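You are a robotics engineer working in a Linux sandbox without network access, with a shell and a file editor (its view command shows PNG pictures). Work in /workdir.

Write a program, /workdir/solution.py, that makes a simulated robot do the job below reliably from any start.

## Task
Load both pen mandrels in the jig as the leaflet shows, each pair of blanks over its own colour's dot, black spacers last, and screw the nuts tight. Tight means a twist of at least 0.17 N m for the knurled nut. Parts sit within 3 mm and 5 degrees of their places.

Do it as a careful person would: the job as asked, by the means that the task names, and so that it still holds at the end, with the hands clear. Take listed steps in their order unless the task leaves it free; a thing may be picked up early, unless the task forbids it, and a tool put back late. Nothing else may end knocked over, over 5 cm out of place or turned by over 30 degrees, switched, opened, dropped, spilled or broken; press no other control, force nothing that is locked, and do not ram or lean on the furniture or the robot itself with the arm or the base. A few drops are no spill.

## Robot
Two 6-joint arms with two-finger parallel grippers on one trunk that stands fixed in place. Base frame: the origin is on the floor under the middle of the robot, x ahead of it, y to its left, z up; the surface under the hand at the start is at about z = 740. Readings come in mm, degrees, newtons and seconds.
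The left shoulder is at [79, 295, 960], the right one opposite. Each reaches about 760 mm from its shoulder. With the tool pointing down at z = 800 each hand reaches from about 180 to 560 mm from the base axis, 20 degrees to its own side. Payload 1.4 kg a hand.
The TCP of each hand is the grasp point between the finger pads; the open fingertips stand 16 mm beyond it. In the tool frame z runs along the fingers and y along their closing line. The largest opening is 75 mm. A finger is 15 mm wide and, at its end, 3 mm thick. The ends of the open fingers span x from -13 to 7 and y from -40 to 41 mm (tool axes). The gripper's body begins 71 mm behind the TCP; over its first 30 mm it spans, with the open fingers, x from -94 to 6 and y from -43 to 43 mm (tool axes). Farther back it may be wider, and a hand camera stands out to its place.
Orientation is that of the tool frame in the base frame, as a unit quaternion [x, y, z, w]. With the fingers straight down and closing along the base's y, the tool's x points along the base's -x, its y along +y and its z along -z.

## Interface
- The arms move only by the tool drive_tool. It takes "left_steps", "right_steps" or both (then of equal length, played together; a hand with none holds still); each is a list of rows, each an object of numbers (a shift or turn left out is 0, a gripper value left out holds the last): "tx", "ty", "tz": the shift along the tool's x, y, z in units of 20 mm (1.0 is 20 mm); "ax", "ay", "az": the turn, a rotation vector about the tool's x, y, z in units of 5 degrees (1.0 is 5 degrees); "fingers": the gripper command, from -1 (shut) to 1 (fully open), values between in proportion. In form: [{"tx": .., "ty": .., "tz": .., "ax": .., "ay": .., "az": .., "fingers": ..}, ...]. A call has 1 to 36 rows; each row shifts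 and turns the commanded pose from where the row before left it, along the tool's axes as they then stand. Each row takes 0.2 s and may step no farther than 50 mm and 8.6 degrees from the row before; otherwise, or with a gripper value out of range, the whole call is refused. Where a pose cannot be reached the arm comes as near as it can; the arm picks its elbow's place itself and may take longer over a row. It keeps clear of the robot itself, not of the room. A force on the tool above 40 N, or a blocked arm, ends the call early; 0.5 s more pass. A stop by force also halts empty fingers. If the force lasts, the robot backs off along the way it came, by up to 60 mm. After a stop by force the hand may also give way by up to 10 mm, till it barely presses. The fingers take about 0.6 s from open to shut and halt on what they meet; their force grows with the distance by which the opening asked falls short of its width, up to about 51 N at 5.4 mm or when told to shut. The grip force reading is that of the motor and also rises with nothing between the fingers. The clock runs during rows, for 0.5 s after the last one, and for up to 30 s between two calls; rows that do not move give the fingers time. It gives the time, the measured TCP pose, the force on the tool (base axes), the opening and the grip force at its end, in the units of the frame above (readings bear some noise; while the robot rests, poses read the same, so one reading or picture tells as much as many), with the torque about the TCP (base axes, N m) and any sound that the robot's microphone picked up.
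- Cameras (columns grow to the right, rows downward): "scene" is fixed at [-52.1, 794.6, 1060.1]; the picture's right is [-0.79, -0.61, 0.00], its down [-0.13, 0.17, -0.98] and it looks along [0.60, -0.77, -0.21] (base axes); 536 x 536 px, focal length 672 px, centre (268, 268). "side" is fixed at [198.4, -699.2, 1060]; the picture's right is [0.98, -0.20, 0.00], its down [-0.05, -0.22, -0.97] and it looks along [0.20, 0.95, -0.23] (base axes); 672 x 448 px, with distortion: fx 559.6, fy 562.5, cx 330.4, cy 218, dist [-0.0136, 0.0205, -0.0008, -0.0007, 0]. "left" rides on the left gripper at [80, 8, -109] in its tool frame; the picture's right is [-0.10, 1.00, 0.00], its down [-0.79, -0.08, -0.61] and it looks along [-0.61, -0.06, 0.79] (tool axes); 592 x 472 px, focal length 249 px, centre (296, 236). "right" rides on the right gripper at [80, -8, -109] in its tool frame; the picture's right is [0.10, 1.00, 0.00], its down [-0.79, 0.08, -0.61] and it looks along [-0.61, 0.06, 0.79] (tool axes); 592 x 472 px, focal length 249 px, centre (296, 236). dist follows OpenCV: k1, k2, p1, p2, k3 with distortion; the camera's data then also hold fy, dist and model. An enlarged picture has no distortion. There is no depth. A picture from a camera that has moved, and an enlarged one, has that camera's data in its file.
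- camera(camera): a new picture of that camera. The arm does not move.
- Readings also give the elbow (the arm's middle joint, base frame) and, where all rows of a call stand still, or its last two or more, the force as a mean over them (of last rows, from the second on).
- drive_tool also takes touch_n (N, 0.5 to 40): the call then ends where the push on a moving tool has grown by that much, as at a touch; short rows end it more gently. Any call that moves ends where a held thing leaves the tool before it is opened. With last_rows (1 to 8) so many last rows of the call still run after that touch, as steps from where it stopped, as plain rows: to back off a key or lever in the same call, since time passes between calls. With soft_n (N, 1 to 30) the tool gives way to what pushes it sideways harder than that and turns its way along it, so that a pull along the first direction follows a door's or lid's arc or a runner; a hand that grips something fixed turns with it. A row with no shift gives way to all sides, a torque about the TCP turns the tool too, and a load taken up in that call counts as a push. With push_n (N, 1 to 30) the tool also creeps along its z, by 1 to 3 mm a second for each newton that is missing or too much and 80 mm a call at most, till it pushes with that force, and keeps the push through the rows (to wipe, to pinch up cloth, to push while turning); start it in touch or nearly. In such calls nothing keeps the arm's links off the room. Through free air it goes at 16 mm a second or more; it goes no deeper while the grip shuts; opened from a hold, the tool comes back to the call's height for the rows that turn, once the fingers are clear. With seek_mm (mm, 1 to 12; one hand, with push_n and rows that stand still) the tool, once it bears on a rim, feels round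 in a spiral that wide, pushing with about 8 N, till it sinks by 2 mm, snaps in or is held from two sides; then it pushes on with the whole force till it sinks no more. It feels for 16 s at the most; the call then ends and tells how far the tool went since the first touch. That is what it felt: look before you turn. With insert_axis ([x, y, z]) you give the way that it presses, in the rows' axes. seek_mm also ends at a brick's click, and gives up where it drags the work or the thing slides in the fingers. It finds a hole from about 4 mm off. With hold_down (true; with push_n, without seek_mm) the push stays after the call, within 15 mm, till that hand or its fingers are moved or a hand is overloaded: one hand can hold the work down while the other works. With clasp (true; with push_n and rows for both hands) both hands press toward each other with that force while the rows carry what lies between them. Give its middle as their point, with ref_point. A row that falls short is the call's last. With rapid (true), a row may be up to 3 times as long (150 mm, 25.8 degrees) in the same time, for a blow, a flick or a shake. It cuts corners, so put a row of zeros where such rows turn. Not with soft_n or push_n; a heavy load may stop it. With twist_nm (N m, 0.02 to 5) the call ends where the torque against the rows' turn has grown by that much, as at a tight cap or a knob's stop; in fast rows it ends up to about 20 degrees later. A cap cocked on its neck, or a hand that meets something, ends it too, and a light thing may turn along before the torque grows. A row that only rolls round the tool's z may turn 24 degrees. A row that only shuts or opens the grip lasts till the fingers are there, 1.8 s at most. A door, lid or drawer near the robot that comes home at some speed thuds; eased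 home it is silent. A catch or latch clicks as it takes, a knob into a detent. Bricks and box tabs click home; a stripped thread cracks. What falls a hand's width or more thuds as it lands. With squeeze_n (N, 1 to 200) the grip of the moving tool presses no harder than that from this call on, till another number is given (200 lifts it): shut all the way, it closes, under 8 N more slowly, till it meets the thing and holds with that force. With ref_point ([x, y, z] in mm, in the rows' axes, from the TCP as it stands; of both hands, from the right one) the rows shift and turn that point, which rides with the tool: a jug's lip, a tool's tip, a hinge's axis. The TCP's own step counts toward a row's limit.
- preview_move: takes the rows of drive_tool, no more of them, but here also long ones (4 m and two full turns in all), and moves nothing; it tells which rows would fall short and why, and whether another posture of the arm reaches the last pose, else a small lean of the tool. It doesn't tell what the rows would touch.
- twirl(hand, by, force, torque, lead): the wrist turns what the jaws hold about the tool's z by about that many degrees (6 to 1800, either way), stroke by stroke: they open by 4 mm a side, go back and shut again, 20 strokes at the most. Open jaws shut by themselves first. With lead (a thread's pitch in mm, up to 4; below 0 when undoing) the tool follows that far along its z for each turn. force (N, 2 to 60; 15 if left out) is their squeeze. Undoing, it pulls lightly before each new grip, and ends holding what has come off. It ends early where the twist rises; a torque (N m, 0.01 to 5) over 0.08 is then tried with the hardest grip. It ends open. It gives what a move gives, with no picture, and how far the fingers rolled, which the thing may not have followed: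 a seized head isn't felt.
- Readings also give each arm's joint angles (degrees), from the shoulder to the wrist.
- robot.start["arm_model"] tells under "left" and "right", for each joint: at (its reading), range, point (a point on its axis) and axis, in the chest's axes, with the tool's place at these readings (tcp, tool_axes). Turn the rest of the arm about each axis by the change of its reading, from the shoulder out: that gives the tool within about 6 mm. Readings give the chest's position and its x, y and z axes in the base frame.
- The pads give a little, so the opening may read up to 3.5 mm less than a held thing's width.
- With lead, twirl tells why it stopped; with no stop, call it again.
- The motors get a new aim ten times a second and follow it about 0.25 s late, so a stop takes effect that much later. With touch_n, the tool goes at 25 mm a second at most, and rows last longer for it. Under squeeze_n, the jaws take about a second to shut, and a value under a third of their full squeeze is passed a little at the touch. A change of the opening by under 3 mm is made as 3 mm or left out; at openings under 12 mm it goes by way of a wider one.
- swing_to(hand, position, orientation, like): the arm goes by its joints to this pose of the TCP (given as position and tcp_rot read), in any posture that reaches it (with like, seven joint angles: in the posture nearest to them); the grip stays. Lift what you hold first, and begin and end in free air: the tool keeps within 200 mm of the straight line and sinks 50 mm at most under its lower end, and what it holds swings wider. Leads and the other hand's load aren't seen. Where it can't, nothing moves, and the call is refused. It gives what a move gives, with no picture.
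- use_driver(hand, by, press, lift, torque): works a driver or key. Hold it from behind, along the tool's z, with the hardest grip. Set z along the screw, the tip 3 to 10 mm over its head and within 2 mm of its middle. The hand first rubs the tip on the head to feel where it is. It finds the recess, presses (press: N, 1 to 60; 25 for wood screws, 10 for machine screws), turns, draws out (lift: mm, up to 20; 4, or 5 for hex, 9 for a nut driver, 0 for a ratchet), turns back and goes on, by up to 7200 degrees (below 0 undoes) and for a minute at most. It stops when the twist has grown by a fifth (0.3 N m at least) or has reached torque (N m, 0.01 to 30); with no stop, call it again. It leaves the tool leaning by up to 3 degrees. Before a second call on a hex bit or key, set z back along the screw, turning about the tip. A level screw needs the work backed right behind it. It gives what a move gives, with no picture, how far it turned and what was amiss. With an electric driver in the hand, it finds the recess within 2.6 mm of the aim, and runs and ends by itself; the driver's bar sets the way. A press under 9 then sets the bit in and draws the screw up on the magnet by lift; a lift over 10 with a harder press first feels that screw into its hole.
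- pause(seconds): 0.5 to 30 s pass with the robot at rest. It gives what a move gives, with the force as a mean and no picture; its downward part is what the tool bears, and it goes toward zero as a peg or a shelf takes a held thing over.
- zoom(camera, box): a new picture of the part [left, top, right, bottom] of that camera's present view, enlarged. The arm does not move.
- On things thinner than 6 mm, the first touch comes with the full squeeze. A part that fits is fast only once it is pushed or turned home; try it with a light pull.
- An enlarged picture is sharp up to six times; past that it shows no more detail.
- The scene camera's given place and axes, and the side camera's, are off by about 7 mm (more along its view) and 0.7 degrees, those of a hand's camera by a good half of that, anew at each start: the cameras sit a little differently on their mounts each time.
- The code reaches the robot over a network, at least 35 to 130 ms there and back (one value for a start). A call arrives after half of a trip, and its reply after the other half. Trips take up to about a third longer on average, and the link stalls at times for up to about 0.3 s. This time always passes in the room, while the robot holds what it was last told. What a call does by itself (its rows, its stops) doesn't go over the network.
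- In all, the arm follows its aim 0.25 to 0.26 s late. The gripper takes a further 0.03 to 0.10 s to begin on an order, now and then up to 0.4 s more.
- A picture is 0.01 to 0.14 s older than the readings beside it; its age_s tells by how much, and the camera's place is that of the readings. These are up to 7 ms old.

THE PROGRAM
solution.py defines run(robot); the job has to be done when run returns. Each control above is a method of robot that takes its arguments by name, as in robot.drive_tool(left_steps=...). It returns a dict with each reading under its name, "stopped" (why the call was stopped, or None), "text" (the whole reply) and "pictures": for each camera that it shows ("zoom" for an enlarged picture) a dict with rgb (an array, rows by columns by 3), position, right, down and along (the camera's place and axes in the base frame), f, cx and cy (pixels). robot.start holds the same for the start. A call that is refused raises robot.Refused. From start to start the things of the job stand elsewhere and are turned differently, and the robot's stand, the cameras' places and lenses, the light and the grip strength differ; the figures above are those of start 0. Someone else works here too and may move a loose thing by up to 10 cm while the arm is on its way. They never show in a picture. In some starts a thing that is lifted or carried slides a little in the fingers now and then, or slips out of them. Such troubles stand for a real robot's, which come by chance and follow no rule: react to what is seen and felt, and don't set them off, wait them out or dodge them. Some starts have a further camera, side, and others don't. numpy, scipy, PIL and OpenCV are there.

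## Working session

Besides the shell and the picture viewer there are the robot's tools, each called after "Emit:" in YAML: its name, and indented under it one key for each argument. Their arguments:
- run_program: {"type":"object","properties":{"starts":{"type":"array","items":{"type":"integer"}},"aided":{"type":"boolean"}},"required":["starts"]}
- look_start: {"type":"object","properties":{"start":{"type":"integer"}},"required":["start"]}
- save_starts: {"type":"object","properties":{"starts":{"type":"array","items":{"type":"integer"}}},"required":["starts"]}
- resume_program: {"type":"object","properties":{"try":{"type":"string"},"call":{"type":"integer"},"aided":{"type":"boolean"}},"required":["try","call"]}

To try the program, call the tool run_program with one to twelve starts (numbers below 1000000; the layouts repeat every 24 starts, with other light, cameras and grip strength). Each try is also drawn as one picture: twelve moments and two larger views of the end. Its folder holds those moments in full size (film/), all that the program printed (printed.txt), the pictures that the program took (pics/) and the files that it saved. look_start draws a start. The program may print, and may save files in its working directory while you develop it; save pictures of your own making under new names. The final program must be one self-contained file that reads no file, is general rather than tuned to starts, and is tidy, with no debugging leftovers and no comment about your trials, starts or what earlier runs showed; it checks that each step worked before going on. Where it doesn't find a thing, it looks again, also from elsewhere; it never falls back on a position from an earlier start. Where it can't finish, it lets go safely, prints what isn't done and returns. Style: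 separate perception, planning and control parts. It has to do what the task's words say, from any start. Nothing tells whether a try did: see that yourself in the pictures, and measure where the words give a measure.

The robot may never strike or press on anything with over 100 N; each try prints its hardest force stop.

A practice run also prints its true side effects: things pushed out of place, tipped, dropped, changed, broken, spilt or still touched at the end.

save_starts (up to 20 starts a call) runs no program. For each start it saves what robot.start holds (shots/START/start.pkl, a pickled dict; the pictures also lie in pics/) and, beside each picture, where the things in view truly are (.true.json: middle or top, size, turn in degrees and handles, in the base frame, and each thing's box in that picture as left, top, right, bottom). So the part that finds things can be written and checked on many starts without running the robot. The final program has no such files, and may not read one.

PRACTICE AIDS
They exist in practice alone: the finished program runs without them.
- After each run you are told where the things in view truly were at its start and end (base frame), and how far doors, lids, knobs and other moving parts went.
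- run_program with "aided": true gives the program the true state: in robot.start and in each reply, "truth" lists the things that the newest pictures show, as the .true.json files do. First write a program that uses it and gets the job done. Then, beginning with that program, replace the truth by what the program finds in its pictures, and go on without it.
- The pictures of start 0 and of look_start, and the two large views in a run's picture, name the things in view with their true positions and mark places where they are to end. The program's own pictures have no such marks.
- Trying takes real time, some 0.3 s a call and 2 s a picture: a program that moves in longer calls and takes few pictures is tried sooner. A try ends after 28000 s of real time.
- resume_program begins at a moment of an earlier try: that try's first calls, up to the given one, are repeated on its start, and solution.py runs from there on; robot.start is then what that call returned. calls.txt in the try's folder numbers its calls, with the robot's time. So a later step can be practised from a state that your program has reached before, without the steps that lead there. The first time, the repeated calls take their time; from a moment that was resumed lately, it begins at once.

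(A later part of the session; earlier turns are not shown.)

```bash
cd /workdir; cat src/g_skills.py src/h_job.py
```

```text
# ======================================================================================
# Skills
# ======================================================================================

SQUEEZE = {"mandrel": 200, "nut": 30}
USUAL_SQUEEZE, WRENCH_SQUEEZE = 22, 45
SNUG, TIGHT = 0.13, 0.28                                 # N m; the job asks for 0.17 at least
NUT_GAP = 46.0
READY = 7.0                                              # over the tip, which a held part then leaves in sight


def collar_of(mandrel, sunk=0.0):
    return replace(mandrel, feature=partial(collar_contour, sunk=sunk), pivot=60.0)


def tip_of(stack):
    bare = COLLAR_TOP + sum(part.height for part in stack.bodies[1:]) + 3
    return replace(stack.bodies[0], feature=partial(tip_contour, bare=max(bare, MANDREL - 40)), pivot=MANDREL - 6)


class Unseen(Trouble):
    """A look did not show what it should."""


class Retry(Trouble):
    """A step did not work, but all is as it was before it."""


class Worker:
    """What one arm can do with the parts."""

    def __init__(self, arm, world):
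        self.arm, self.world = arm, world

    # ---- Looking

    def look(self, body, radius, turning=(0, 0, 0), farther=0.03, least=0.55, held=False):
        """A close look at a body that lies within radius mm of where it is thought to be."""
        arm = self.arm
        view = arm.close_view(contour(body, arm.frame.eye)[0], radius)
        screens = [other for other in self.world.of_kind("mandrel", *PARTS) if level_distance(other.at, body.at) > 14
                   and level_distance(other.at, view.eye) < level_distance(body.at, view.eye)]
        for screen in screens + [arm.held] if arm.load and not held else screens:
            for hull in hulls_of(screen):
                view.hide(hull)
        found = locate(body, view, radius, turning, farther, 1.5 * (held and body.height > 30))
        if found.score < least:
            raise Unseen(f"the {body.kind} is not seen where it should be")
        return Fix(found, unit(found.middle - view.eye), 1.0 if body.kind in PARTS or body.feature else 2.0, view)

    def holds(self):
        load = self.arm.load
        return load is not None and width_of(load) - 4 < self.arm.gap < width_of(load, 45 * (load.kind in BLANKS)) + 2.5

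    def find_load(self, turning):
        """Look for the held thing where it was, then where it may have slid to."""
        held, pads = self.arm.held, self.arm.pose[:3, 1]
        with suppress(Unseen):
            fix = self.look(held, 6, turning * held.axes[:, 2], farther=0.0, least=0.6, held=True)
            found = combined([Fix(held, fix.sight, 0.5), replace(fix, along=1.0)], 0.5)
            return found.moved(np.cross(fix.sight, np.cross(fix.body.middle - found.middle, fix.sight)))
        for slid in (10, 35, 60) if held.kind == "mandrel" else (5,):
            with suppress(Unseen):
                rough = self.look(held.moved(-slid * held.axes[:, 2]), 15, 18 * pads, least=0.4, held=True).body
                return self.look(rough, 4, 4 * pads, least=0.45, held=True).body
        raise Unseen(f"the {held.kind} is not seen in the hand")

    def look_at_load(self, turning=0.0):
        """Correct where the held thing sits between the fingers."""
        arm = self.arm
        if not self.holds():
            raise Trouble(f"the {arm.load.kind} is not in the hand")
        found = self.find_load(turning)
        print("   load", (found.at - arm.held.at).round(1), turn_of(found.axes @ arm.held.axes.T).round(1), "%.2f" % found.score)
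        arm.load = found.posed(np.linalg.inv(arm.pose) @ found.pose)

    def lift(self, body, grip, height, turning=0.0):
        """Raise a thing just gripped; if it has slid in the fingers, set it back."""
        arm = self.arm
        self.world.bodies.remove(body)
        arm.straight(shifted(arm.pose, height * UP))
        self.look_at_load(turning)
        if arm.load.local(grip.pinch)[2] > (grip.height + 15 if body.kind == "mandrel" else body.height + 1.5):
            arm.straight(shifted(arm.pose, min(body.at[2] - arm.held.at[2], 0) * UP), step=7)
            arm.open(arm.gap + 2 * JAW_ROOM)
            self.world.bodies.append(body)
            arm.back_off()
            raise Retry(f"the {body.kind} slid in the fingers")

    def holding(self, pose):
        """The tool's pose that puts the held thing at this one."""
        return pose @ np.linalg.inv(self.arm.load.pose)

    # ---- Taking

    def close_on(self, body, grip):
        """Shut the fingers, which pull the body into line with their pads."""
        arm = self.arm
        arm.shut(SQUEEZE.get(body.kind, USUAL_SQUEEZE))
        if not width_of(body) - 4 < arm.gap < width_of(body, 45 * bool(grip.askew)) + 2.5:
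            raise Trouble(f"the fingers did not close on the {body.kind} as they should")
        load = body.posed(np.linalg.inv(arm.pose) @ body.pose)
        pinch = load.point([0, 0, grip.height])
        axes = turned(np.degrees(np.cross(load.axes[:, 2], unit(load.axes[:, 2] * [1, 0, 1])))) @ load.axes
        askew = wrap(bearing(axes[1]), 90) * (body.kind in BLANKS and not grip.askew)
        arm.load = replace(load, at=pinch * [1, 0, 1] - grip.height * axes[:, 2], axes=axes @ yawed(askew))

    def take_mandrel(self, mandrel, grip, azimuth):
        arm, tool = self.arm, grip.tool(azimuth)
        arm.open(30)
        arm.travel(arm.reach(shifted(mandrel.pose @ tool, -STAND_OFF * forward(mandrel.pose @ tool))))
        fixes = [self.look(collar_of(mandrel), 12, 6 * UP)]
        arm.straight(fixes[0].body.pose @ tool)
        found = combined(fixes + [self.look(fixes[0].body, 5, 3 * UP)])
        arm.settle(found.pose @ tool, 1.0, 2.5)
        self.close_on(found, grip)
        arm.load.feature, arm.load.pivot = shank_contour, 45.0
        self.lift(mandrel, grip, SHANK + 22)

    def take_part(self, part, grip, azimuth):
        arm, tool, hover = self.arm, grip.tool(azimuth), hover_height(part, grip) * UP
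        turning = 4 * UP * (part.kind in BLANKS)
        arm.open(width_of(part, grip.askew) + 2 * JAW_ROOM)
        arm.travel(arm.reach(shifted(part.pose @ tool, hover)))
        fixes = [self.look(part, 9, turning)]
        found = combined([Fix(part, UP, 0.0), *fixes], 3.0)
        arm.settle(shifted(found.pose @ tool, hover), 2.0, 6.0, 2.0)
        arm.straight(arm.above(found.pose @ tool, 5), step=7)
        for _ in range(3):
            with suppress(Trouble):                      # from this low, a neighbour may hide it
                fixes.append(self.look(found, 5, farther=0.0, least=0.45))
                found = combined(fixes)
            ready = arm.above(found.pose @ tool, 5)
            if np.hypot(*arm.miss(ready)[:2]) < 1.5:
                break
            arm.settle(ready, 1.1, 2.5, 1.5)
        arm.nod(0.5 - arm.miss(found.pose @ tool)[2])
        print("   pick", arm.miss(found.pose @ tool)[:3])
        self.close_on(found, grip)
        self.lift(part, grip, hover[2] + 10, 45 * bool(grip.askew))

    # ---- Fitting

    def upright_at(self, place, azimuth):
        """The pose of the held thing, upright at a place, with the fingers pointing along azimuth."""
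        own = np.linalg.inv(self.arm.load.pose)
        return pose_of(place, yawed(azimuth - bearing(forward(own))))

    def bring(self, pose, step=6.0):
        """Move the held thing straight to a pose; returns how far above it the thing stays."""
        self.arm.straight(self.holding(pose), step=step)
        return self.arm.held.at[2] - pose[2, 3]

    def let_go(self):
        arm = self.arm
        arm.open(width_of(arm.load) + 2 * JAW_ROOM + 2)
        arm.straight(shifted(arm.pose, -STAND_OFF * forward(arm.pose)))

    def put_down(self, spot, grip, azimuth):
        arm = self.arm
        goal = self.holding(self.upright_at(spot, azimuth))
        hover = (hover_height(arm.load, grip) + 5) * UP
        arm.travel(arm.reach(shifted(goal, hover)))
        self.look_at_load()
        goal = self.holding(self.upright_at(spot, azimuth))
        arm.straight(arm.above(goal, 6), step=7)
        arm.nod(3 - arm.miss(goal)[2])
        part = replace(arm.held, at=arm.held.at * [1, 1, 0] + TABLE * UP, axes=yawed(arm.held.yaw))
        arm.open(width_of(part, grip.askew) + 2 * JAW_ROOM)
        self.world.bodies.append(part)
        arm.straight(shifted(arm.pose, hover), step=7)
        self.look(part, 6, 4 * UP * (part.kind in BLANKS))

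    def find_socket(self, stack, tool):
        """Place a socket by looking past the held mandrel on both sides."""
        socket, ahead, fixes = Body("socket", stack.socket, self.world.jig.axes), forward(tool), []
        for side in (45, -45):
            self.arm.travel(self.arm.reach(shifted(tool, side * np.cross(UP, ahead) - 70 * ahead)))
            fixes.append(self.look(socket, 9))
        return combined(fixes)

    def insert_mandrel(self, stack, azimuth):
        arm, jig = self.arm, self.world.jig
        axes = self.upright_at(stack.socket, azimuth)[:3, :3]
        axes = yawed(wrap(jig.yaw - bearing(axes[:, 0]), 60)) @ axes
        over = self.holding(pose_of(stack.socket + 18 * UP, axes))
        socket = self.find_socket(stack, over)
        arm.travel(arm.reach(self.holding(pose_of(socket.at + 14 * UP, axes))))
        self.look_at_load()
        mouth = pose_of(socket.at, axes)
        for offset in feeling_round(2.5):
            arm.settle(self.holding(shifted(mouth, offset + 3 * UP)), 0.8, 3.0, point=arm.load.at)
            if self.bring(shifted(mouth, offset - 22 * UP)) < 6.5:
                break
            self.bring(shifted(mouth, offset + 4 * UP))
        else:
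            raise Trouble("the mandrel does not enter the socket")
        depth = SHANK + SOCKET_DEPTH
        for twist in (0, 5, -5, 10, -10, 18, -18, 0):
            left = self.bring(pose_of(socket.at - (depth + 4) * UP, yawed(twist) @ axes))
            if left < 7.5:
                break
        self.let_go()
        mandrel = Body("mandrel", socket.at - depth * UP, jig.axes)
        stack.bodies.append(mandrel)
        self.world.bodies.append(mandrel)
        found = self.look(collar_of(mandrel, SOCKET_DEPTH + 2), 14, 30 * UP).body
        if found.at[2] - mandrel.at[2] > 5:
            stack.bodies.clear()
            mandrel.at, mandrel.axes = mandrel.at + SOCKET_DEPTH * UP, found.axes
            raise Trouble("the mandrel stands too high in its socket")

    def aim_at_tip(self, stack, azimuth, offset, fixes):
        """Hold the part over the rod, from where a nod puts it on the tip."""
        arm = self.arm
        for attempt in range(8):
            tip = combined(fixes)
            ready = arm.above(self.holding(self.upright_at(tip.top + offset, azimuth)), READY)
            miss = arm.miss(ready, arm.load.at)
            if attempt == 0:
                arm.straight(ready)
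                self.look_at_load()
            elif np.hypot(*miss[:2]) < 0.7 + 0.05 * attempt and abs(miss[2]) < 2.5:
                break
            else:
                arm.settle(ready, 0.55, 2.0, 2.0, point=arm.load.at, tries=8)
            fixes.append(self.look(tip, 5, least=0.25))
        stack.shift(tip.top - stack.bodies[0].top)

    def engage(self, stack, azimuth):
        """Put the held part's bore over the rod's tip; a part that meets the tip slides ahead on it."""
        arm = self.arm
        arm.travel(arm.reach(self.holding(self.upright_at(stack.bodies[0].top + 26 * UP, azimuth))))
        for ahead in (-0.4, -1.5, -0.4, -3.0, 1.5):
            fixes = [self.look(tip_of(stack), 8, least=0.25)]
            self.aim_at_tip(stack, azimuth, ahead * heading(azimuth), fixes)
            top = stack.bodies[0].top
            arm.nod(arm.held.at[2] - top[2] + 9)
            print("   engage", ahead, arm.held.at - top, np.array([(f.body.top - top) @ f.sight for f in fixes]).round(1))
            if top[2] - arm.held.at[2] > 4.5:
                return
            arm.nod(-16)
        raise Trouble(f"the {arm.load.kind} does not go onto the rod")

    def leave_on(self, stack, part):
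        """Let a part go on the rod, and see that it sits where it should."""
        self.let_go()
        mandrel = stack.bodies[0]
        fix = self.look(part, 8, 9 * UP * (part.kind in BLANKS), least=0.0)
        low = mandrel.local(part.at)[2]
        rod = replace(mandrel, feature=partial(rod_contour, low=low + 2, high=low + part.height - 1), pivot=low + 5)
        bare = match(rod.moved((fix.body.at - part.at) * [1, 1, 0]), fix.view, 3, 0.3)
        print("   seated %.2f bare %.2f" % (fix.body.score, bare or 0), fix.body.at - part.at, "yaw %.0f" % wrap(fix.body.yaw - self.world.jig.yaw, 90))
        stack.bodies.append(part)
        self.world.bodies.append(part)

    def thread_part(self, stack, azimuth):
        arm = self.arm
        self.engage(stack, azimuth)
        top, seat = stack.bodies[0].top, stack.seat(arm.load)
        start, part = self.holding(self.upright_at(top, azimuth)), arm.load.posed(self.upright_at(seat, azimuth))
        depth = free_depth(arm, start, top[2] - seat[2] - 2, self.world)
        with suppress(Stopped):
            arm.straight(shifted(start, -depth * UP))
        print("   lowered", "%.0f of %.0f" % (depth, top[2] - seat[2]), arm.miss(shifted(start, -depth * UP))[:3].round(1))
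        self.leave_on(stack, part)

    # ---- The nut

    def start_nut(self, stack, azimuth):
        """Slide the nut down to where the thread takes it, and give it its first turn."""
        arm = self.arm
        self.engage(stack, azimuth)
        seat = stack.bodies[0].point([0, 0, NUT_START])
        nut, start = arm.load.posed(self.upright_at(seat, azimuth)), self.holding(self.upright_at(seat - UP, azimuth))
        with suppress(Stopped):
            arm.nod(arm.held.at[2] - seat[2] + 3)
            arm.swing(start, seat, 0, free_turn(arm, start, seat, self.world.solids(stack.bodies)), twist_nm=SNUG)
        self.leave_on(stack, nut)

    def wrench(self, start, centre):
        """Turn a snug nut in small steps; tells whether its twist then reached the mark."""
        arm = self.arm
        arm.swing(start, centre, 0, -6, 3)
        idle = max(0.0, float(arm.reading("torque")[2]))
        arm.shut(WRENCH_SQUEEZE)
        twists = []
        for angle in np.arange(-6, -28, -2.0):
            arm.swing(start, centre, angle, angle - 2)
            twists.append(arm.reading("torque")[2] - idle)
            if twists[-1] > TIGHT or twists[-1] < max(twists) - 0.06:
                break
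        print("   wrench idle %.2f" % idle, np.array(twists), arm.gap)
        return twists[-1] > TIGHT

    def screw_down(self, stack, grip, azimuth):
        """Turn the nut stroke by stroke till it is tight."""
        arm, nut, tool = self.arm, stack.bodies[-1], grip.tool(azimuth)
        nut.axes = np.eye(3)
        arm.open(NUT_GAP)
        arm.travel(arm.reach(shifted(nut.pose @ tool, -STAND_OFF * forward(tool))))
        stack.shift((self.look(nut, 8, least=0.35).body.at - nut.at))
        arm.straight(nut.pose @ tool)
        sweep = free_turn(arm, nut.pose @ tool, nut.at, self.world.solids(stack.bodies))
        snug, turn = False, 0.0
        for stroke in range(int(12 * 360 / max(-sweep, 30))):
            if stroke % 3 == 0:
                arm.resync()
                with suppress(Trouble):
                    found = self.look(nut, 4, farther=0.0, least=0.35).body
                    stack.shift((found.at - nut.at) * [0.5, 0.5, 1])
            start = nut.pose @ tool
            arm.settle(start, 1.8, 3.0, 2.0, tries=5)
            try:
                if snug:
                    stack.tight, snug = self.wrench(start, nut.at), False
                else:
                    arm.shut(USUAL_SQUEEZE)
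                    arm.swing(start, nut.at, 0, sweep, twist_nm=SNUG)
            except Stopped:
                snug = True
            angle = -arm.miss(start)[5]
            print("   stroke", stroke, "%.0f" % angle, arm.gap, arm.reading("torque")[2], "snug" * snug)
            turn, nut.at = turn + angle, nut.at + angle / 360 * PITCH * UP
            arm.open(NUT_GAP)
            if stack.tight:
                return arm.straight(shifted(arm.pose, -STAND_OFF * forward(arm.pose)))
            arm.swing(start, nut.at, angle, 0, 8)
        raise Trouble("the nut does not get tight")

# ======================================================================================
# The job
# ======================================================================================

class Job:
    MOST_SETBACKS = 14

    def __init__(self, robot):
        self.world = World()
        self.arms = [Arm(robot, side, self.world) for side in ("left", "right")]
        self.survey, self.worker = Survey(self.arms, self.world), None

    def call_up(self, arm):
        self.survey.take_turn(arm)
        self.worker = Worker(arm, self.world)
        return self.worker

    def carry_out(self, transfer):
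        worker, body, goal = self.call_up(transfer.arm), transfer.body, transfer.goal
        (worker.take_mandrel if body.kind == "mandrel" else worker.take_part)(body, transfer.grip, transfer.taking)
        if isinstance(goal, Body):
            return worker.put_down(goal.at, transfer.grip, goal.yaw + transfer.leaving + transfer.grip.askew)
        fit_in = {"mandrel": worker.insert_mandrel, "nut": worker.start_nut}.get(body.kind, worker.thread_part)
        for attempts_left in (2, 1, 0):
            try:
                return fit_in(goal, self.world.jig.yaw + transfer.leaving)
            except Trouble as trouble:
                if not (attempts_left and worker.holds()):
                    raise
                print(f"Trying again: {trouble}.")
                worker.arm.back_off()

    def step(self):
        """Do the next thing that is left to do."""
        for stack in self.world.stacks:
            if stack.needs is None and not stack.tight:
                arm, grip, azimuth = best_wrench(self.arms, self.world, stack)
                return self.call_up(arm).screw_down(stack, grip, azimuth)
        self.transfer = next_transfer(self.arms, self.world)
        if self.transfer is None:
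            raise Trouble("no hand can get at the next part")
        self.carry_out(self.transfer)

    def recover(self):
        """Get the hand free after a setback, and the map right again."""
        arm, transfer = self.worker.arm, self.transfer
        if self.worker.holds():
            arm.back_off()
            self.worker.put_down(transfer.body.at, transfer.grip, transfer.body.yaw + transfer.taking)
            return
        arm.open(min(arm.gap + 2 * JAW_ROOM, FULL_GAP))
        arm.back_off()
        self.survey.review(transfer.body.at)

    def work(self):
        self.survey.run()
        setbacks = 0
        while not all(stack.tight for stack in self.world.stacks):
            try:
                self.step()
            except Trouble as trouble:
                setbacks += 1
                if setbacks > self.MOST_SETBACKS:
                    raise
                print(f"Setback: {trouble}.")
                if not isinstance(trouble, Retry):
                    self.recover()

    def finish(self):
        for arm in self.arms:
            with suppress(Trouble):
                arm.park()


def run(robot):
    job = Job(robot)
    try:
        job.work()
    except Trouble as trouble:
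        print(f"Not done: {trouble}.")
    job.finish()
```

```bash
cd /workdir; cat src/e_control.py src/f_survey.py
```

```text
# ======================================================================================
# Control
# ======================================================================================

# Degrees by which each joint trails its aim: without load, for each N m of load, and to one side.
FRICTION = np.array([0.37, 0.65, 1.0, 0.75, 0.85, 0.85])
LOAD_FRICTION = np.array([0, 0.095, 0, 0.25, 0, 0])
BIAS = np.array([0.0, -0.35, -0.1, 0.0, 0.0, 0.0])
COMPLIANCE = np.array([0, 0.6, 0.7, 5, 5, 5])             # degrees for each N m that a held thing adds
STICTION = np.array([0.45, 0.6, 0.45, 0.4, 0.4, 0.35])
TAP_GAIN = np.array([0.45, 0.38, 0.48, 0.4, 0.42, 0.38])   # how far a joint follows a tap of one row
GEAR_PLAY, READING_NOISE = 0.15, 0.1


class Stopped(Trouble):
    """The robot ended a move early."""


class Arm:
    """One arm with its hand and camera."""

    def __init__(self, robot, side, world):
        self.robot, self.side, self.world = robot, side, world
        self.chain = Chain(robot.start, side)
        self.play, self.joints, self.load = np.zeros(6), self.chain.zero, None
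        self.stiction = np.array([STICTION] * 2)         # downward and upward, as last felt
        self.drift = np.zeros(6)                         # by how much moves have lately missed
        self.read(robot.start)
        self.aim = self.joints
        self.command = self.chain.read_pose(self.joints)

    # ---- Readings

    def read(self, reply):
        self.reply = reply
        pose = pose_of(self.reading("position"), Rotation.from_quat(self.reading("tcp_rot")).as_matrix())
        self.moved_to(self.chain.joints_at(pose, self.reading("joint angles")[JOINTS], [0.05] * 3 + [0.1] * 3))

    def reading(self, name):
        return np.array(self.reply[f"{self.side}_{name}"], float)

    def moved_to(self, joints):
        change = joints - self.joints
        self.play = np.clip(self.play + change * (np.abs(change) > READING_NOISE) / GEAR_PLAY, -1, 1)
        self.joints = joints

    gap = property(lambda self: float(self.reading("finger_gap")))
    pose = property(lambda self: self.chain.pose(self.joints, self.play))
    held = property(lambda self: self.load.posed(self.pose @ self.load.pose))

    def view(self, box):
        """An enlarged picture, with the camera where it truly is."""
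        view = View(self.robot.zoom(camera=self.side, box=[int(edge) for edge in box])["pictures"]["zoom"])
        tool = view.pose @ np.linalg.inv(self.chain.read_mount)
        self.moved_to(self.chain.joints_at(tool, self.joints, [0.05] * 3 + [0.01] * 3))
        view.pose = self.pose @ self.chain.mount()
        return view

    def wide_view(self):
        """The half of the picture that the hand leaves free, at twice the size."""
        width, height = self.frame.size // 2
        left, right = self.view((0, 0, width, height)), self.view((width, 0, 2 * width, height))
        gain = np.median((left.rgb[:, -1] + 1.0) / (right.rgb[:, 0] + 1.0), 0)
        halves = [left.rgb / np.maximum(gain, 1), right.rgb * np.minimum(gain, 1)]
        left.rgb, left.pose = np.hstack(halves).round().astype(np.uint8), right.pose
        return left

    def close_view(self, points, border=8.0):
        """An enlarged picture of these points, with a border in mm."""
        frame = self.frame
        pixels = frame.project(points)
        reach = np.ptp(pixels, axis=0) / 2 + border * frame.focal / frame.depth(points).min()
        half = frame.size / 2 * np.clip((2 * reach / frame.size).max(), 1 / 6, 1)
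        middle = np.clip((pixels.min(0) + pixels.max(0)) / 2, half, frame.size - half)
        return self.view(np.r_[middle - half, middle + half].round())

    @property
    def frame(self):
        """The camera as it now stands, without a new picture."""
        view = copy(self.chain.lens)
        view.pose = self.pose @ self.chain.mount()
        return view

    # ---- Moves

    def rows_to(self, aim):
        """The rows that take the commanded pose to these joint aims."""
        goal, rows = self.chain.read_pose(aim), []
        shift, turn = np.split(difference(goal, self.command), 2)
        count = int(max(np.linalg.norm(shift) / 49, np.linalg.norm(turn) / 8.5)) + 1
        for _ in range(count):
            values = np.r_[shift @ self.command[:3, :3] / 20, turn @ self.command[:3, :3] / 5] / count
            rows.append(dict(zip(("tx", "ty", "tz", "ax", "ay", "az"), values.tolist())))
            self.command = pose_of(self.command[:3, 3] + shift / count, turned(turn / count) @ self.command[:3, :3])
        self.command, self.aim = goal, aim
        self.moved_to(np.clip(self.joints, aim - 3.5 * FRICTION, aim + 3.5 * FRICTION))
        return rows

    def drive(self, aims, **options):
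        """Go through joint aims, a row each."""
        self.send([row for aim in aims for row in self.rows_to(aim)], **options)

    def send(self, rows, **options):
        for first in range(0, len(rows), 36):
            self.read(self.robot.drive_tool(**{f"{self.side}_steps": rows[first:first + 36]}, **options))
            stopped = self.reply["stopped"] or any("out of reach" in key for key in self.reply) and "out of reach"
            if stopped:
                self.aim, self.command = self.joints, self.chain.read_pose(self.joints)
                self.resync()
                raise Stopped(f"the {self.side} arm was stopped: {stopped}")

    def resync(self):
        """Tell the arm its commanded pose outright; rows only tell it steps, whose errors add up."""
        with suppress(self.robot.Refused):
            self.read(self.robot.swing_to(hand=self.side, position=self.command[:3, 3].tolist(),
                                          orientation=Rotation.from_matrix(self.command[:3, :3]).as_quat().tolist(),
                                          like=self.reading("joint angles").tolist()))

    def friction(self, joints):
        return FRICTION + LOAD_FRICTION * np.abs(self.chain.loads(joints))

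    def bias(self, joints):
        """The middle of the friction's band: the aim that leaves each joint free of it."""
        if self.load is None:
            return BIAS + self.drift
        lifts = np.degrees(self.chain.jacobian(self.chain.links(joints), self.load.middle)[..., 2, :]) / 1000
        return BIAS + self.drift + COMPLIANCE * WEIGHTS[self.load.kind] * lifts

    def glide(self, way, rest=2, **options):
        """Go through joint poses, a row each, with aims that lead them by the friction."""
        way = np.vstack([way] + [way[-1]] * rest)
        leads = [np.clip((self.aim - self.bias(self.joints) - self.joints) / self.friction(self.joints), -1, 1)]
        for step in np.diff(way, axis=0, prepend=[self.joints]):
            leads.append(np.clip(leads[-1] + step / 0.15, -1, 1))
        self.drive(way + self.bias(way) + leads[1:] * self.friction(way), **options)

    def tap(self, wanted):
        """Move the joints by small angles: a short, strong aim breaks their friction."""
        before, way = self.joints, np.sign(wanted)
        index = (way > 0).astype(int), np.arange(6)
        middle = before + self.bias(before)
        kick = way * (self.friction(before) + self.stiction[index]) + wanted / TAP_GAIN
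        self.drive([middle, middle + kick, middle + wanted, middle + wanted], rapid=True)
        self.play[0] = 0.0                               # the jolt leaves the first joint anywhere in its play
        short = (np.abs(wanted) - (self.joints - before) * way) * np.abs(way)
        stuck = (short > 0.85 * np.abs(wanted)) & (way != 0)
        self.stiction[index] = np.clip(self.stiction[index] + 0.1 * stuck + np.clip(short, -0.25, 0.1) / 2, -0.3, 1.5)

    def miss(self, goal, point=(0, 0, 0)):
        """The shift of a point of the tool, and the turn, that would take the tool to the goal."""
        offset = pose_of(point, np.eye(3))
        return difference(goal @ offset, self.pose @ offset)

    def settle(self, goal, level, upright, turn=1.0, point=(0, 0, 0), tries=16):
        """Bring the tool within these tolerances of the goal; tells whether that was reached."""
        allowed = np.array([level, level, upright, turn, turn, turn])
        for _ in range(tries):
            miss = self.miss(goal, point) / allowed
            if np.linalg.norm(miss) < 1:
                return True
            slope = self.chain.jacobian(self.chain.links(self.joints), point) / allowed[:, None]
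            effects = np.linalg.norm(slope, axis=0)
            for held_still in (1e6, 0.0):                # the first joint has most play, so it is spared if it can be
                wanted = np.linalg.solve(slope.T @ slope + np.diag(0.03 * effects ** 2 + 0.3 + held_still * np.eye(6)[0]),
                                         slope.T @ miss)
                if np.linalg.norm(miss - slope @ wanted) < 0.8:
                    break
            if np.abs(wanted[:3]).max() > 1.0 or np.abs(wanted).max() > 2.0:
                self.follow([self.reach(goal)], 12)
            else:
                worth = np.abs(wanted) * effects
                self.tap(np.clip(wanted, -0.6, 0.6) * (worth > min(0.3, worth.max() / 2)))
        return np.linalg.norm(self.miss(goal, point) / allowed) < 1

    def follow(self, way, step=45.0, rest=2):
        self.glide(paced([self.joints, *way], step), rest)

    def straight(self, *goals, step=9.0, **options):
        """Move the tool along straight lines through these poses."""
        pose, poses = self.pose, []
        for goal in goals:
            change = difference(goal, pose)
            count = int(np.linalg.norm(change * TURN_WEIGHT) / step) + 2
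            shares = np.linspace(0, 1, count + 1)[1:, None]
            poses += list(pose_of(pose[:3, 3] + shares * change[:3], turned(shares * change[3:]) @ pose[:3, :3]))
            pose = goal
        way, reached = self.chain.solve(np.array(poses), self.joints)
        if not reached.all():
            raise Trouble(f"the {self.side} arm can't go straight to its goal")
        self.glide(way, **options)

    def nodded(self, joints, depth):
        """These joints, with the hand lowered by the shoulder alone."""
        return joints + [0, -depth / self.chain.jacobian(self.chain.links(joints))[2, 1], 0, 0, 0, 0]

    def nod(self, depth):
        """Lower the hand in a way that lets no other joint stray."""
        self.glide(np.linspace(self.joints, self.nodded(self.joints, depth), 6)[1:])

    def above(self, pose, depth):
        """The pose from which a nod of that depth leads to this one."""
        return self.chain.pose(self.nodded(self.reach(pose), -depth))

    def swing(self, pose, centre, first, last, step=6.0, **options):
        """Turn the tool from a pose about the upright through centre, from one angle to another."""
        count = int(abs(last - first) / step) + 2
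        angles = np.interp(np.arange(1.0, count + 1), [0, 1, count - 1, count], [0, 0.5, count - 1.5, count - 1]) / (count - 1)
        way, reached = self.chain.solve(swung(pose, centre, first + angles * (last - first)))
        if not reached.all():
            raise Trouble(f"the {self.side} arm can't swing round the nut")
        self.glide(way, **options)

    def back_off(self):
        """Out from between the things, by the way that leaves most room."""
        steps, options = np.linspace(0.2, 1, 5)[:, None], []
        for back, up in ((0, 50), (STAND_OFF, 0), (STAND_OFF, 20), (30, 45), (0, 20)):
            goals = shifted(self.pose, steps * (up * UP - back * forward(self.pose)))
            joints, reached = self.chain.solve(goals, self.joints)
            if reached.all():
                options.append((clearance(self.chain, joints, self.world.solids(), self.gap, self.load).sum(), goals[-1]))
        if options:
            self.straight(max(options, key=lambda option: option[0])[1])

    def travel(self, goal):
        self.resync()
        way = route(self.chain, self.joints, goal, self.world.solids(), self.gap, self.load)
        if way is None:
            raise Trouble(f"the {self.side} arm has no free way")
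        moving = np.abs(goal - way[-2]) > 1.5
        self.follow(way[1:])
        self.drift += 0.2 * np.clip(goal - self.joints, -1, 1) * moving

    def reach(self, pose):
        """Joint readings for a pose near the present one, or else in the usual posture."""
        for near in (self.joints, None)[::1 if level_distance(pose[:3, 3], self.pose[:3, 3]) < 100 else -1]:
            joints, reached = self.chain.solve(pose, near)
            if reached:
                return joints
        raise Trouble(f"the {self.side} arm can't reach its goal")

    def rise(self):
        """From the start, straight up to over the tallest thing."""
        place = self.pose[:3, 3] * [1, 1, 0] + (TABLE + 312) * UP
        axes = tool_axes(bearing(place - self.chain.points[0]), 22)
        self.follow([self.chain.solve(pose_of(place, axes), self.joints)[0]])

    def park(self):
        """Out of the other arm's way."""
        outward = np.sign(self.chain.points[0, 1]) * 60
        place = self.chain.points[0] * [1, 1, 0] + 290 * heading(outward) + (TABLE + 315) * UP
        goal = self.chain.solve(pose_of(place, tool_axes(outward, 20)))[0]
        if span(goal, self.joints) > 60:
            self.travel(goal)

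    # ---- Fingers

    def open(self, gap=FULL_GAP):
        self.load = None
        self.send([{"fingers": 2 * min(gap / FULL_GAP, 1.0) - 1}, {}])

    def shut(self, force):
        self.send([{"fingers": -1.0}, {}], squeeze_n=force)

class Survey:
    """Looks over the table with both hands, calibrates the arms and maps what it finds."""

    def __init__(self, arms, world):
        self.arms, self.world = arms, world
        self.shots, self.fingertips, self.places, self.calibrated = [], {}, [], False
        self.random = np.random.default_rng(0)
        cells = np.stack(np.meshgrid(*[np.arange(*ends, 30) for ends in AREA], [TABLE + 6]), -1).reshape(-1, 3)
        self.cells = cells[np.min([level_distance(cells, arm.chain.points[0]) for arm in arms], 0) < 700]
        self.unseen = np.ones(len(self.cells))

    def take_turn(self, arm):
        for other in self.arms:
            if other is not arm:
                other.park()

    def shoot(self, arm):
        view = arm.wide_view()
        sightings = [(part.kind, view.project(part.middle), part.score, part.yaw) for part in find_parts(view, 0.52)]
        view.forget()
        self.unseen *= 1 - 0.75 * in_sight(arm.chain, arm.joints[None], self.cells, self.screens())[0]
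        return Shot(arm.chain, arm.joints, arm.play, view, sightings)

    def screens(self):
        return [solid for body in self.world.of_kind("jig", "rack") for solid in solids_of(body)]

    def learn(self, arm):
        """Take a shot and let it correct the calibration."""
        known = [part for part, _ in gather(self.shots, 16)]
        self.shots.append(self.shoot(arm))
        if not self.calibrated:
            align(self.shots[-1], known)
            self.calibrate(22)

    def calibrate(self, tolerance):
        return adjust([arm.chain for arm in self.arms], self.shots, gather(self.shots, tolerance), self.fingertips)

    def interest(self):
        """What a look at each cell is worth: most where it is unseen and near to known parts."""
        known = [part.at for part, _ in gather(self.shots, 16)] + self.places
        nearest = level_distance(self.cells[:, None], known or [[400.0, 0, TABLE]]).min(1)
        return self.unseen * (0.15 + np.exp(-(nearest / 170) ** 2))

    def go_to_best(self, arm, poses, merit):
        for index in np.argsort(-merit)[:8]:
            way = route(arm.chain, arm.joints, poses[index], self.world.solids(), arm.gap, arm.load)
            if way:
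                return arm.follow(way[1:], rest=4)
        raise Trouble(f"the {arm.side} arm finds no place to look from")

    def explore(self, arm, looks):
        """Look from above at the parts of the table that have been seen least."""
        self.take_turn(arm)
        poses = viewpoints(arm.chain, self.world, 900, TABLE + 295, (8, 38), self.random)
        sight = in_sight(arm.chain, poses, self.cells, self.screens())
        for _ in range(looks):
            marks = np.array([part.middle for part, _ in gather(self.shots, 16)]).reshape(-1, 3)
            overlap = np.minimum(in_sight(arm.chain, poses, marks, self.screens()).sum(1), 4) + 0.5
            self.go_to_best(arm, poses, sight @ self.interest() * overlap)
            self.learn(arm)

    def refine(self, arm, looks):
        """Look at the parts from postures like those of the work, each unlike those before."""
        self.take_turn(arm)
        poses = viewpoints(arm.chain, self.world, 900, TABLE + 130, (20, 48), self.random)
        marks = np.array([part.middle for part, members in gather(self.shots, 12) if len(members) > 1])
        sight = np.minimum(in_sight(arm.chain, poses, marks, self.screens()).sum(1), 7)
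        for _ in range(looks):
            before = np.array([shot.joints for shot in self.shots if shot.chain is arm.chain])
            self.go_to_best(arm, poses, sight * np.linalg.norm(poses[:, None] - before, axis=-1).min(1) ** 0.7)
            self.learn(arm)

    def see_fingertips(self, arm):
        views = [shot.view for shot in self.shots if shot.chain is arm.chain]
        own = copy(views[0])
        own.pose = arm.chain.mount()
        self.fingertips[arm.chain] = find_fingertips(views, own.project(FINGERTIP * [[1, -1, 1], [1, 1, 1]]))

    def map_fixtures(self):
        views = [shot.view for shot in self.shots]
        jig, rack = find_jig(views), find_mandrels(views)
        if jig and rack:
            self.world.jig, self.world.bodies = jig, [jig, *rack]
        return bool(jig and rack)

    def map_parts(self):
        """Put the best-seen parts of each kind on the map; tells whether all are there."""
        self.world.bodies = [body for body in self.world.bodies if body not in self.world.loose(*PARTS)]
        views = [shot.view for shot in self.shots]
        for part, members in sorted(gather(self.shots, 10), key=lambda group: -group[0].score):
            if (len(self.world.of_kind(part.kind)) < COUNTS[part.kind] and len(members) > 1
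                    and all(level_distance(part.at, other.at) > 12 for other in self.world.bodies)):
                self.world.bodies.append(confirm(part, views, [3, 3, 0, 0, 0, 10 * (part.kind in BLANKS)], (3, 2, 2)))
        return len(self.world.of_kind(*PARTS)) == sum(COUNTS.values())

    def map_clutter(self):
        solids = [solid for body in self.world.bodies for solid in solids_of(body)]
        circles = find_clutter([shot.view for shot in self.shots], lambda cells: distances(cells + UP, solids) < 25)
        self.world.clutter = [column(place, radius + 20) for place, radius in circles]

    def review(self, lost):
        """Map the loose parts anew, after one was not where it should be."""
        self.places = [part.at for part in self.world.loose(*PARTS)] + [lost]
        self.shots, self.unseen = [], np.ones(len(self.cells))
        for attempt in range(5):
            for arm in sorted(self.arms, key=lambda arm: level_distance(arm.pose[:3, 3], lost)):
                self.explore(arm, 2 if attempt else 3)
            if self.map_parts():
                return
        raise Trouble("a part was not found")

    def run(self):
        for arm in self.arms:
            arm.rise()
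        for attempt in range(4):
            for arm in self.arms:
                self.explore(arm, 3 if attempt else 5)
            self.calibrate(14)
            if self.map_fixtures():
                break
        else:
            raise Trouble("the jig and the mandrels were not found")
        self.map_parts()
        self.map_clutter()
        for arm in self.arms[::-1]:
            self.refine(arm, 5)
            self.see_fingertips(arm)
        for attempt in range(4):
            self.calibrate(10)
            if self.map_fixtures() and self.map_parts():
                break
            for arm in self.arms:
                self.explore(arm, 2)
        else:
            raise Trouble("not all parts were found")
        self.map_clutter()
        self.world.mark_spots()
        self.world.stacks, self.calibrated = [Stack(self.world.jig, side) for side in (1, -1)], True
```

```bash
cd /workdir; sed -n 1,330p src/d_planning.py
```

```text
# ======================================================================================
# Planning
# ======================================================================================

FAR = 60.0                                               # clearances count up to this


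def finger_balls():
    """Balls (x, y, z, radius) that fill one finger; y counts from its inner face."""
    balls = []
    for z in (14, 10.5, 6, 0.5, -6, -14, -23, -33, -44, -56):
        radius = (3 + 0.3 * (16 - z)) / 2
        low, high = np.interp(z, [-56, -44, -23, 14], [-98, -84, -44, -6.5]) + 1.3 * radius, 6.5 - radius
        balls += [(x, radius, z, radius) for x in np.linspace(low, high, int((high - low) / radius / 1.6) + 2)]
    return np.array(balls)


FINGER_BALLS = finger_balls()
HAND_BALLS = np.array([(x, y, -75, 14) for x in (-83, -63, -44, -25, -5) for y in (-32, -11, 11, 32)]
                      + [(-80, 0, -96, 16)] + [(-43, 0, z, 31) for z in (-105, -130, -155, -178)]
                      + [(x, 0, -118, 9) for x in (0, 14, 28, 42, 56, 70)])
CAMERA_BALL = np.array([0, 0, -12, 19.0])                # in the camera's axes


def prisms(body):
    """Rounded prisms (half x, half y, rounding, low, high) that bound a body."""
    if body.kind == "jig":
        return [(*JIG_HALF, 0, 0, JIG_HEIGHT), (*JIG_FOOT, 0, 0, FOOT_HEIGHT)]
    if body.kind == "rack":
        return [(*RACK_HALF, 0, 0, RACK_HEIGHT), (*RACK_FOOT, 0, 0, FOOT_HEIGHT)]
    if body.kind == "mandrel":
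        return [(0, 0, SHANK_RADIUS, 0, SHANK), (0, 0, COLLAR_FLAT * 1.15, SHANK, COLLAR_TOP),
                (0, 0, ROD_RADIUS, COLLAR_TOP, MANDREL)]
    radius, height = PARTS[body.kind]
    return [(radius, radius, 0, 0, height) if body.kind in BLANKS else (0, 0, radius, 0, height)]


def block(low, high):
    """An upright box as a solid."""
    return pose_of(np.add(low, high) / 2, np.eye(3)), np.subtract(high, low) / 2, 0.0


def solids_of(body):
    berth = 2.5 * (body.kind in BLANKS)                  # a blank tips over easily
    return [(pose_of(body.point([0, 0, (low + high) / 2]), body.axes), np.array([x, y, (high - low) / 2 + berth]),
             rounding + berth) for x, y, rounding, low, high in prisms(body)]


def column(place, radius, height=75.0):
    return pose_of(place + height / 2 * UP, np.eye(3)), np.array([0, 0, height / 2]), radius


def balls_of(body):
    """Balls that cover a body, in the frame that it is posed in."""
    balls = []
    for x, y, rounding, low, high in prisms(body):
        radius = np.hypot(x, y) + rounding
        inset = min(radius, (high - low) / 2)
        for z in np.linspace(low + inset, high - inset, int((high - low) / (radius + 6)) + 1):
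            balls.append((*body.point([0, 0, z]), radius))
    return np.array(balls)


def hulls_of(body):
    """Sets of points whose hulls cover a body."""
    return [body.point(np.vstack([arc(np.hypot(x, y) + rounding + 1, z, 12)[:, :3] for z in (low - 0.5, high + 0.5)]))
            for x, y, rounding, low, high in prisms(body)]


def distances(points, solids):
    """From each point to the nearest solid."""
    flat = points.reshape(-1, 3)
    nearest = np.full(len(flat), 2 * FAR)
    columns = np.ascontiguousarray(flat.T)
    for pose, half, rounding in solids:
        bounds = np.abs(pose[:3, :3]) @ (half + [rounding, rounding, 0]) + 1.5 * FAR
        near = np.flatnonzero((np.abs(columns - pose[:3, 3:]) < bounds[:, None]).all(0))
        x, y, z = np.abs(pose[:3, :3].T @ (columns[:, near] - pose[:3, 3:])) - half[:, None]
        side = np.hypot(np.maximum(x, 0), np.maximum(y, 0)) + np.minimum(np.maximum(x, y), 0) - rounding
        gap = np.hypot(np.maximum(side, 0), np.maximum(z, 0)) + np.minimum(np.maximum(side, z), 0)
        nearest[near] = np.minimum(nearest[near], gap)
    return nearest.reshape(points.shape[:-1])


class World:
    """What is known to be on the table."""
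    STAND = [block((-200, -420, 770), (160, 420, 850))]
    UNSEEN = [block((AREA[0][0], -1000, TABLE), (1200, 1000, TABLE + RACK_SEAT + MANDREL + 5))]

    def __init__(self):
        self.bodies, self.jig, self.clutter = [], None, list(self.UNSEEN)
        self.stacks, self.spots = [], None

    def solids(self, without=()):
        return self.STAND + self.clutter + [solid for body in self.bodies if body not in without
                                            for solid in solids_of(body)]

    def of_kind(self, *kinds):
        return [body for body in self.bodies if body.kind in kinds]

    def loose(self, *kinds):
        """Those that are not yet in the jig."""
        return [body for body in self.of_kind(*kinds) if not any(body in stack.bodies for stack in self.stacks)]

    def changed(self, without, added=()):
        other = copy(self)
        other.bodies = [body for body in self.bodies if body not in without] + list(added)
        return other

    def mark_spots(self):
        """Places to put a part down at: those amid the things that stand on the table."""
        known = np.array([body.at[:2] for body in self.bodies], np.float32)
        grid = np.stack(np.meshgrid(*[np.arange(*ends, 20.0) for ends in AREA], TABLE), -1).reshape(-1, 3)
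        hull = cv2.convexHull(known)
        self.spots = grid[[cv2.pointPolygonTest(hull, (x, y), True) > 5 for x, y, _ in grid]]


def arm_balls(chain, joints, gap, load=None):
    """Centres and radii of balls that cover forearm, hand and load."""
    links = chain.links(joints)
    tool = links[..., 5, :, :] @ chain.tool
    camera = [*carried(chain.mount(), CAMERA_BALL[None, :3])[0], CAMERA_BALL[3]]
    balls = np.vstack([FINGER_BALLS, FINGER_BALLS * [1, -1, 1, 1], HAND_BALLS, camera] + ([balls_of(load)] if load else []))
    sides = np.sign(balls[:, 1:2]) * (np.arange(len(balls)) < 2 * len(FINGER_BALLS))[:, None]
    centres = carried(tool, balls[:, :3]) + sides * (np.asarray(gap)[..., None] / 2 * tool[..., :3, 1])[..., None, :]
    elbow, wrist, knuckle, palm = np.moveaxis(chain.riding(links, chain.points)[..., 2:, :], -2, 0)
    limb = [wrist + share * (elbow - wrist) for share in (0, 0.17, 0.34, 0.5)] + [knuckle + (knuckle - palm) / 3]
    return np.concatenate([centres, np.stack(limb, -2)], -2), np.r_[balls[:, 3], [48] * len(limb)]


def clearance(chain, joints, solids, gap, load=None, table=True):
    """How far the arm, with this opening and load, stays from the solids and from the table."""
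    centres, radii = arm_balls(chain, joints, gap, load)
    room = distances(centres, solids) - radii
    above = centres[..., 2] - radii - TABLE
    above[..., :0 if table else 2 * len(FINGER_BALLS)] = FAR
    return np.minimum(np.minimum(room, above).min(-1), FAR)


# ---- Ways through free air -------------------------------------------------------------

LEVERS = np.array([9.0, 9.0, 7.0, 4.5, 3.5, 2.5])        # mm that a degree of each joint may move the hand


def span(a, b):
    return np.linalg.norm((a - b) * LEVERS, axis=-1)


def route(chain, start, goal, solids, gap, load=None, margin=22.0):
    """Joint poses from start to goal that keep the margin, or as much of it as their ends allow."""
    ends = clearance(chain, np.array([start, goal]), solids, gap, load)
    places = chain.pose(np.array([start, goal]))[:, :3, 3]

    def free(joints):
        away = np.linalg.norm(chain.pose(joints)[:, None, :3, 3] - places, axis=-1)
        return clearance(chain, joints, solids, gap, load) >= np.minimum(margin, (ends - 1.5 + 0.08 * away).min(1))

    def passable(a, b):
        return free(np.linspace(a, b, int(span(a, b) / 14) + 3)[1:-1]).all()

    if passable(start, goal):
        return [start, goal]
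    random = np.random.default_rng(0)
    for count in (150, 500):
        share = np.clip(random.uniform(-0.5, 1.5, (count, 1)), 0, 1)
        scatter = random.normal(size=(count, 6)) * random.uniform(3, 30, (count, 1)) * [0.5, 1, 1, 1, 0.7, 0.5]
        nodes = np.clip(start + share * (goal - start) + scatter + np.abs(scatter[:, 1:2]) * [0, -0.5, 0, 0, 0, 0],
                        *chain.limits.T)
        nodes = np.vstack([start, goal, nodes[clearance(chain, nodes, solids, gap, load) > margin]])
        costs, checked = span(nodes[:, None], nodes) + 40, set()
        for _ in range(count):
            before = dijkstra(costs, indices=1, return_predecessors=True)[1]
            if before[0] < 0:
                break
            way = [0]
            while way[-1] != 1:
                way.append(before[way[-1]])
            for a, b in zip(way, way[1:]):
                if (a, b) not in checked and not passable(nodes[a], nodes[b]):
                    costs[a, b] = costs[b, a] = 0
                    break
                checked.add((a, b))
            else:
                return list(nodes[way])
    return None


def paced(way, step):
    """Joint poses along a way, at most step apart, easing in and out."""
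    lengths = np.r_[0, np.cumsum([max(span(a, b), np.abs(a - b).sum() * step / 7.5) for a, b in zip(way, way[1:])])]
    marks = [0.0]
    while marks[-1] < lengths[-1] or len(marks) < 2:
        corner = np.abs(lengths - marks[-1]).min()
        marks.append(min(lengths[-1], marks[-1] + min(step, step / 3 + corner / 2)))
    return np.stack([np.interp(marks[1:], lengths, column) for column in np.transpose(way)], -1)


# ---- Places to look from ---------------------------------------------------------------

def in_sight(chain, joints, points, solids):
    """How well each pose's wide view would show each point, from 0 to 1."""
    cameras = chain.pose(joints) @ chain.mount()
    rays = points - cameras[:, None, :3, 3]
    local, length = rays @ cameras[:, :3, :3], np.linalg.norm(rays, axis=-1)
    across, down = np.moveaxis(local[..., :2] / np.maximum(local[..., 2:], 1), -1, 0)
    quality = ((np.abs(across) < 1.08) & (down > -0.86) & (down < -0.2)
               & (rays[..., 2] < -0.42 * length)) * np.clip((620 - length) / 200, 0, 1)
    rows, columns = np.nonzero(quality)
    toward = rays[rows, columns] / rays[rows, columns][:, 2:]
    for rise in (12, 32, 55):
        quality[rows, columns] *= distances(points[columns] + rise * toward, solids) > 4
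    return quality


def viewpoints(chain, world, count, lowest, tilts, random):
    """Random poses in free air, with the hand no lower than lowest and leaning within tilts."""
    azimuth, reach = random.uniform(-85, 85, count), random.uniform(230, 600, count)
    places = chain.points[0] * [1, 1, 0] + heading(azimuth) * reach[:, None]
    places[:, 2] = random.uniform(lowest, 1060, count)
    axes = tool_axes(azimuth + random.normal(0, 22, count), random.uniform(*tilts, count),
                     random.normal(0, 1, count) * random.choice([10, 50], count))
    joints, reached = chain.solve(pose_of(places, axes), rounds=10)
    joints = joints[reached]
    return joints[clearance(chain, joints, world.solids(), FULL_GAP) > 28]


# ---- Grips and transfers ---------------------------------------------------------------

AZIMUTHS = np.arange(0.0, 360.0, 10.0)
STAND_OFF = 45.0                                         # from where the hand comes to a rod, and leaves it
EASY = 10.0                                              # transfers that cost less leave the hand ample room
JAW_ROOM = 6.0                                           # between each open finger and the thing


@dataclass(frozen=True)
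class Grip:
    """The tool leans by tilt from a thing's axis; its point pinch lies on that axis at height."""
    tilt: float
    height: float
    pinch: tuple
    cost: float = 0.0
    lean: float = 0.0                                    # sideways; the closing fingers tip the thing by as much
    askew: float = 0.0                                   # from the faces of a blank

    def tool(self, azimuth):
        """The tool's pose in the thing's axes."""
        axes = yawed(azimuth + self.askew) @ turned([self.lean, 0, 0]) @ tool_axes(0, self.tilt)
        return pose_of(self.height * UP - axes @ self.pinch, axes)


def grips_for(body):
    """The grips with which a thing can be fitted."""
    if body.kind == "mandrel":
        return [Grip(tilt, height, (-1, 0, 3), abs(tilt - 62) / 10 + (height - 105) / 40)
                for tilt in (57, 62, 68, 75) for height in (105, 135)]
    if body.kind in BLANKS:
        return [Grip(tilt, height, (0, 0, 7), abs(tilt - 48) / 8 + (height - 30) / 10)
                for tilt, height in ((30, 30), (37, 30), (43, 30), (48, 30), (52, 38), (43, 38), (57, 42))]
    return [Grip(tilt, 8.2 + 1.5 * (body.kind == "spacer"), (1.5, 0, 12), abs(tilt - 45) / 8) for tilt in (25, 32, 39, 45, 49)]


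def relay_grips(body):
    """The grips with which a part can be moved to a better place."""
    tilts = (4, 15, 25, 32, 39, 45)
    if body.kind in BLANKS:
        return [Grip(tilt, 38, (0, 0, 7), abs(lean) / 3 + 3 * (askew != 0), lean, askew) for tilt in tilts
                for lean, askew in ((0, 0), (10, 0), (-10, 0), (0, 22), (0, 45), (0, -22))]
    return [Grip(tilt, min(body.height - 3.3, height) + tilt / 90 + abs(lean) / 9, (1.5, 0, 12),
                 abs(lean) / 5 + (height - 8) / 4, lean)
            for tilt in tilts for lean in (0, 10, -10, 20, -20) for height in (8, 14)[:1 + (body.kind == "spacer")]]


WRENCH_GRIPS = [Grip(tilt, 5.5, (-2, 0, 5), abs(tilt - 45) / 10) for tilt in (39, 45, 52, 60)]


def width_of(body, askew=0.0):
    """How far a body keeps the fingers apart."""
    across = np.abs(heading(askew)).sum()
    return 2 * across * (ROD_RADIUS if body.kind == "mandrel" else PARTS[body.kind][0])


def forward(poses):
    """The level direction in which the fingers point."""
    return unit(np.cross(poses[..., :3, 1], UP))


def slack_of(chain, joints):
    return np.minimum(joints - chain.limits[:, 0], chain.limits[:, 1] - joints).min(-1)


def stance_costs(chain, poses, stages, solids, gaps):
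    """What it costs to work at each tool pose, by way of stages (back, up, least room); inf if barred."""
    costs, rows = np.zeros(poses.shape[:-2]), np.ones(poses.shape[:-2], bool)
    joints, gaps = chain.guess(poses), np.broadcast_to(gaps, costs.shape)
    for back, up, least in stages:
        joints[rows], reached = chain.solve(shifted(poses[rows], up * UP - back * forward(poses[rows])), joints[rows], 10)
        rows[rows] = reached
        if not rows.any():
            break
        room = clearance(chain, joints[rows], solids, gaps[rows], table=False)
        slack = slack_of(chain, joints[rows])
        costs[rows] += 6 / np.clip(room - least + 1, 0.1, 14) + 3 / (np.minimum(slack, 15) + 1)
        rows[rows] = (room > least) & (slack > 1)
        if not rows.any():
            break
    stretch = np.maximum(level_distance(poses[..., :3, 3], chain.points[0]) - 500, 0) / 90
    return np.where(rows, costs + (np.abs(joints[..., 4] - 90) / 45) ** 2 + stretch ** 2, np.inf)


def hidden_share(chain, poses, body, solids):
    """How much of a part the solids hide from the camera at each tool pose."""
    eyes = (poses @ chain.mount())[..., None, :3, 3]
    radius, height = PARTS[body.kind]
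    marks = body.point(np.vstack([arc(radius, z, 4)[:, :3] for z in (1, height / 2, height)]))
    shares = np.linspace(0.05, 0.85, 18)[:, None, None, None, None]
    return (distances(marks + shares * (eyes - marks), solids) < 2).any(0).mean(-1)


def hover_height(body, grip):
    """How far above its grip the hand first stops."""
    return body.height - grip.height + 22


def pick_costs(chain, world, body, grips):
    """Costs of taking a body up, or of putting it down, by grip and azimuth."""
    solids, costs = world.solids([body]), np.full((len(grips), len(AZIMUTHS)), np.inf)
    columns = AZIMUTHS % (90 if body.kind in BLANKS else 10) == 0
    poses = body.pose @ np.array([grip.tool(AZIMUTHS[columns]) for grip in grips])
    if body.kind == "mandrel":
```

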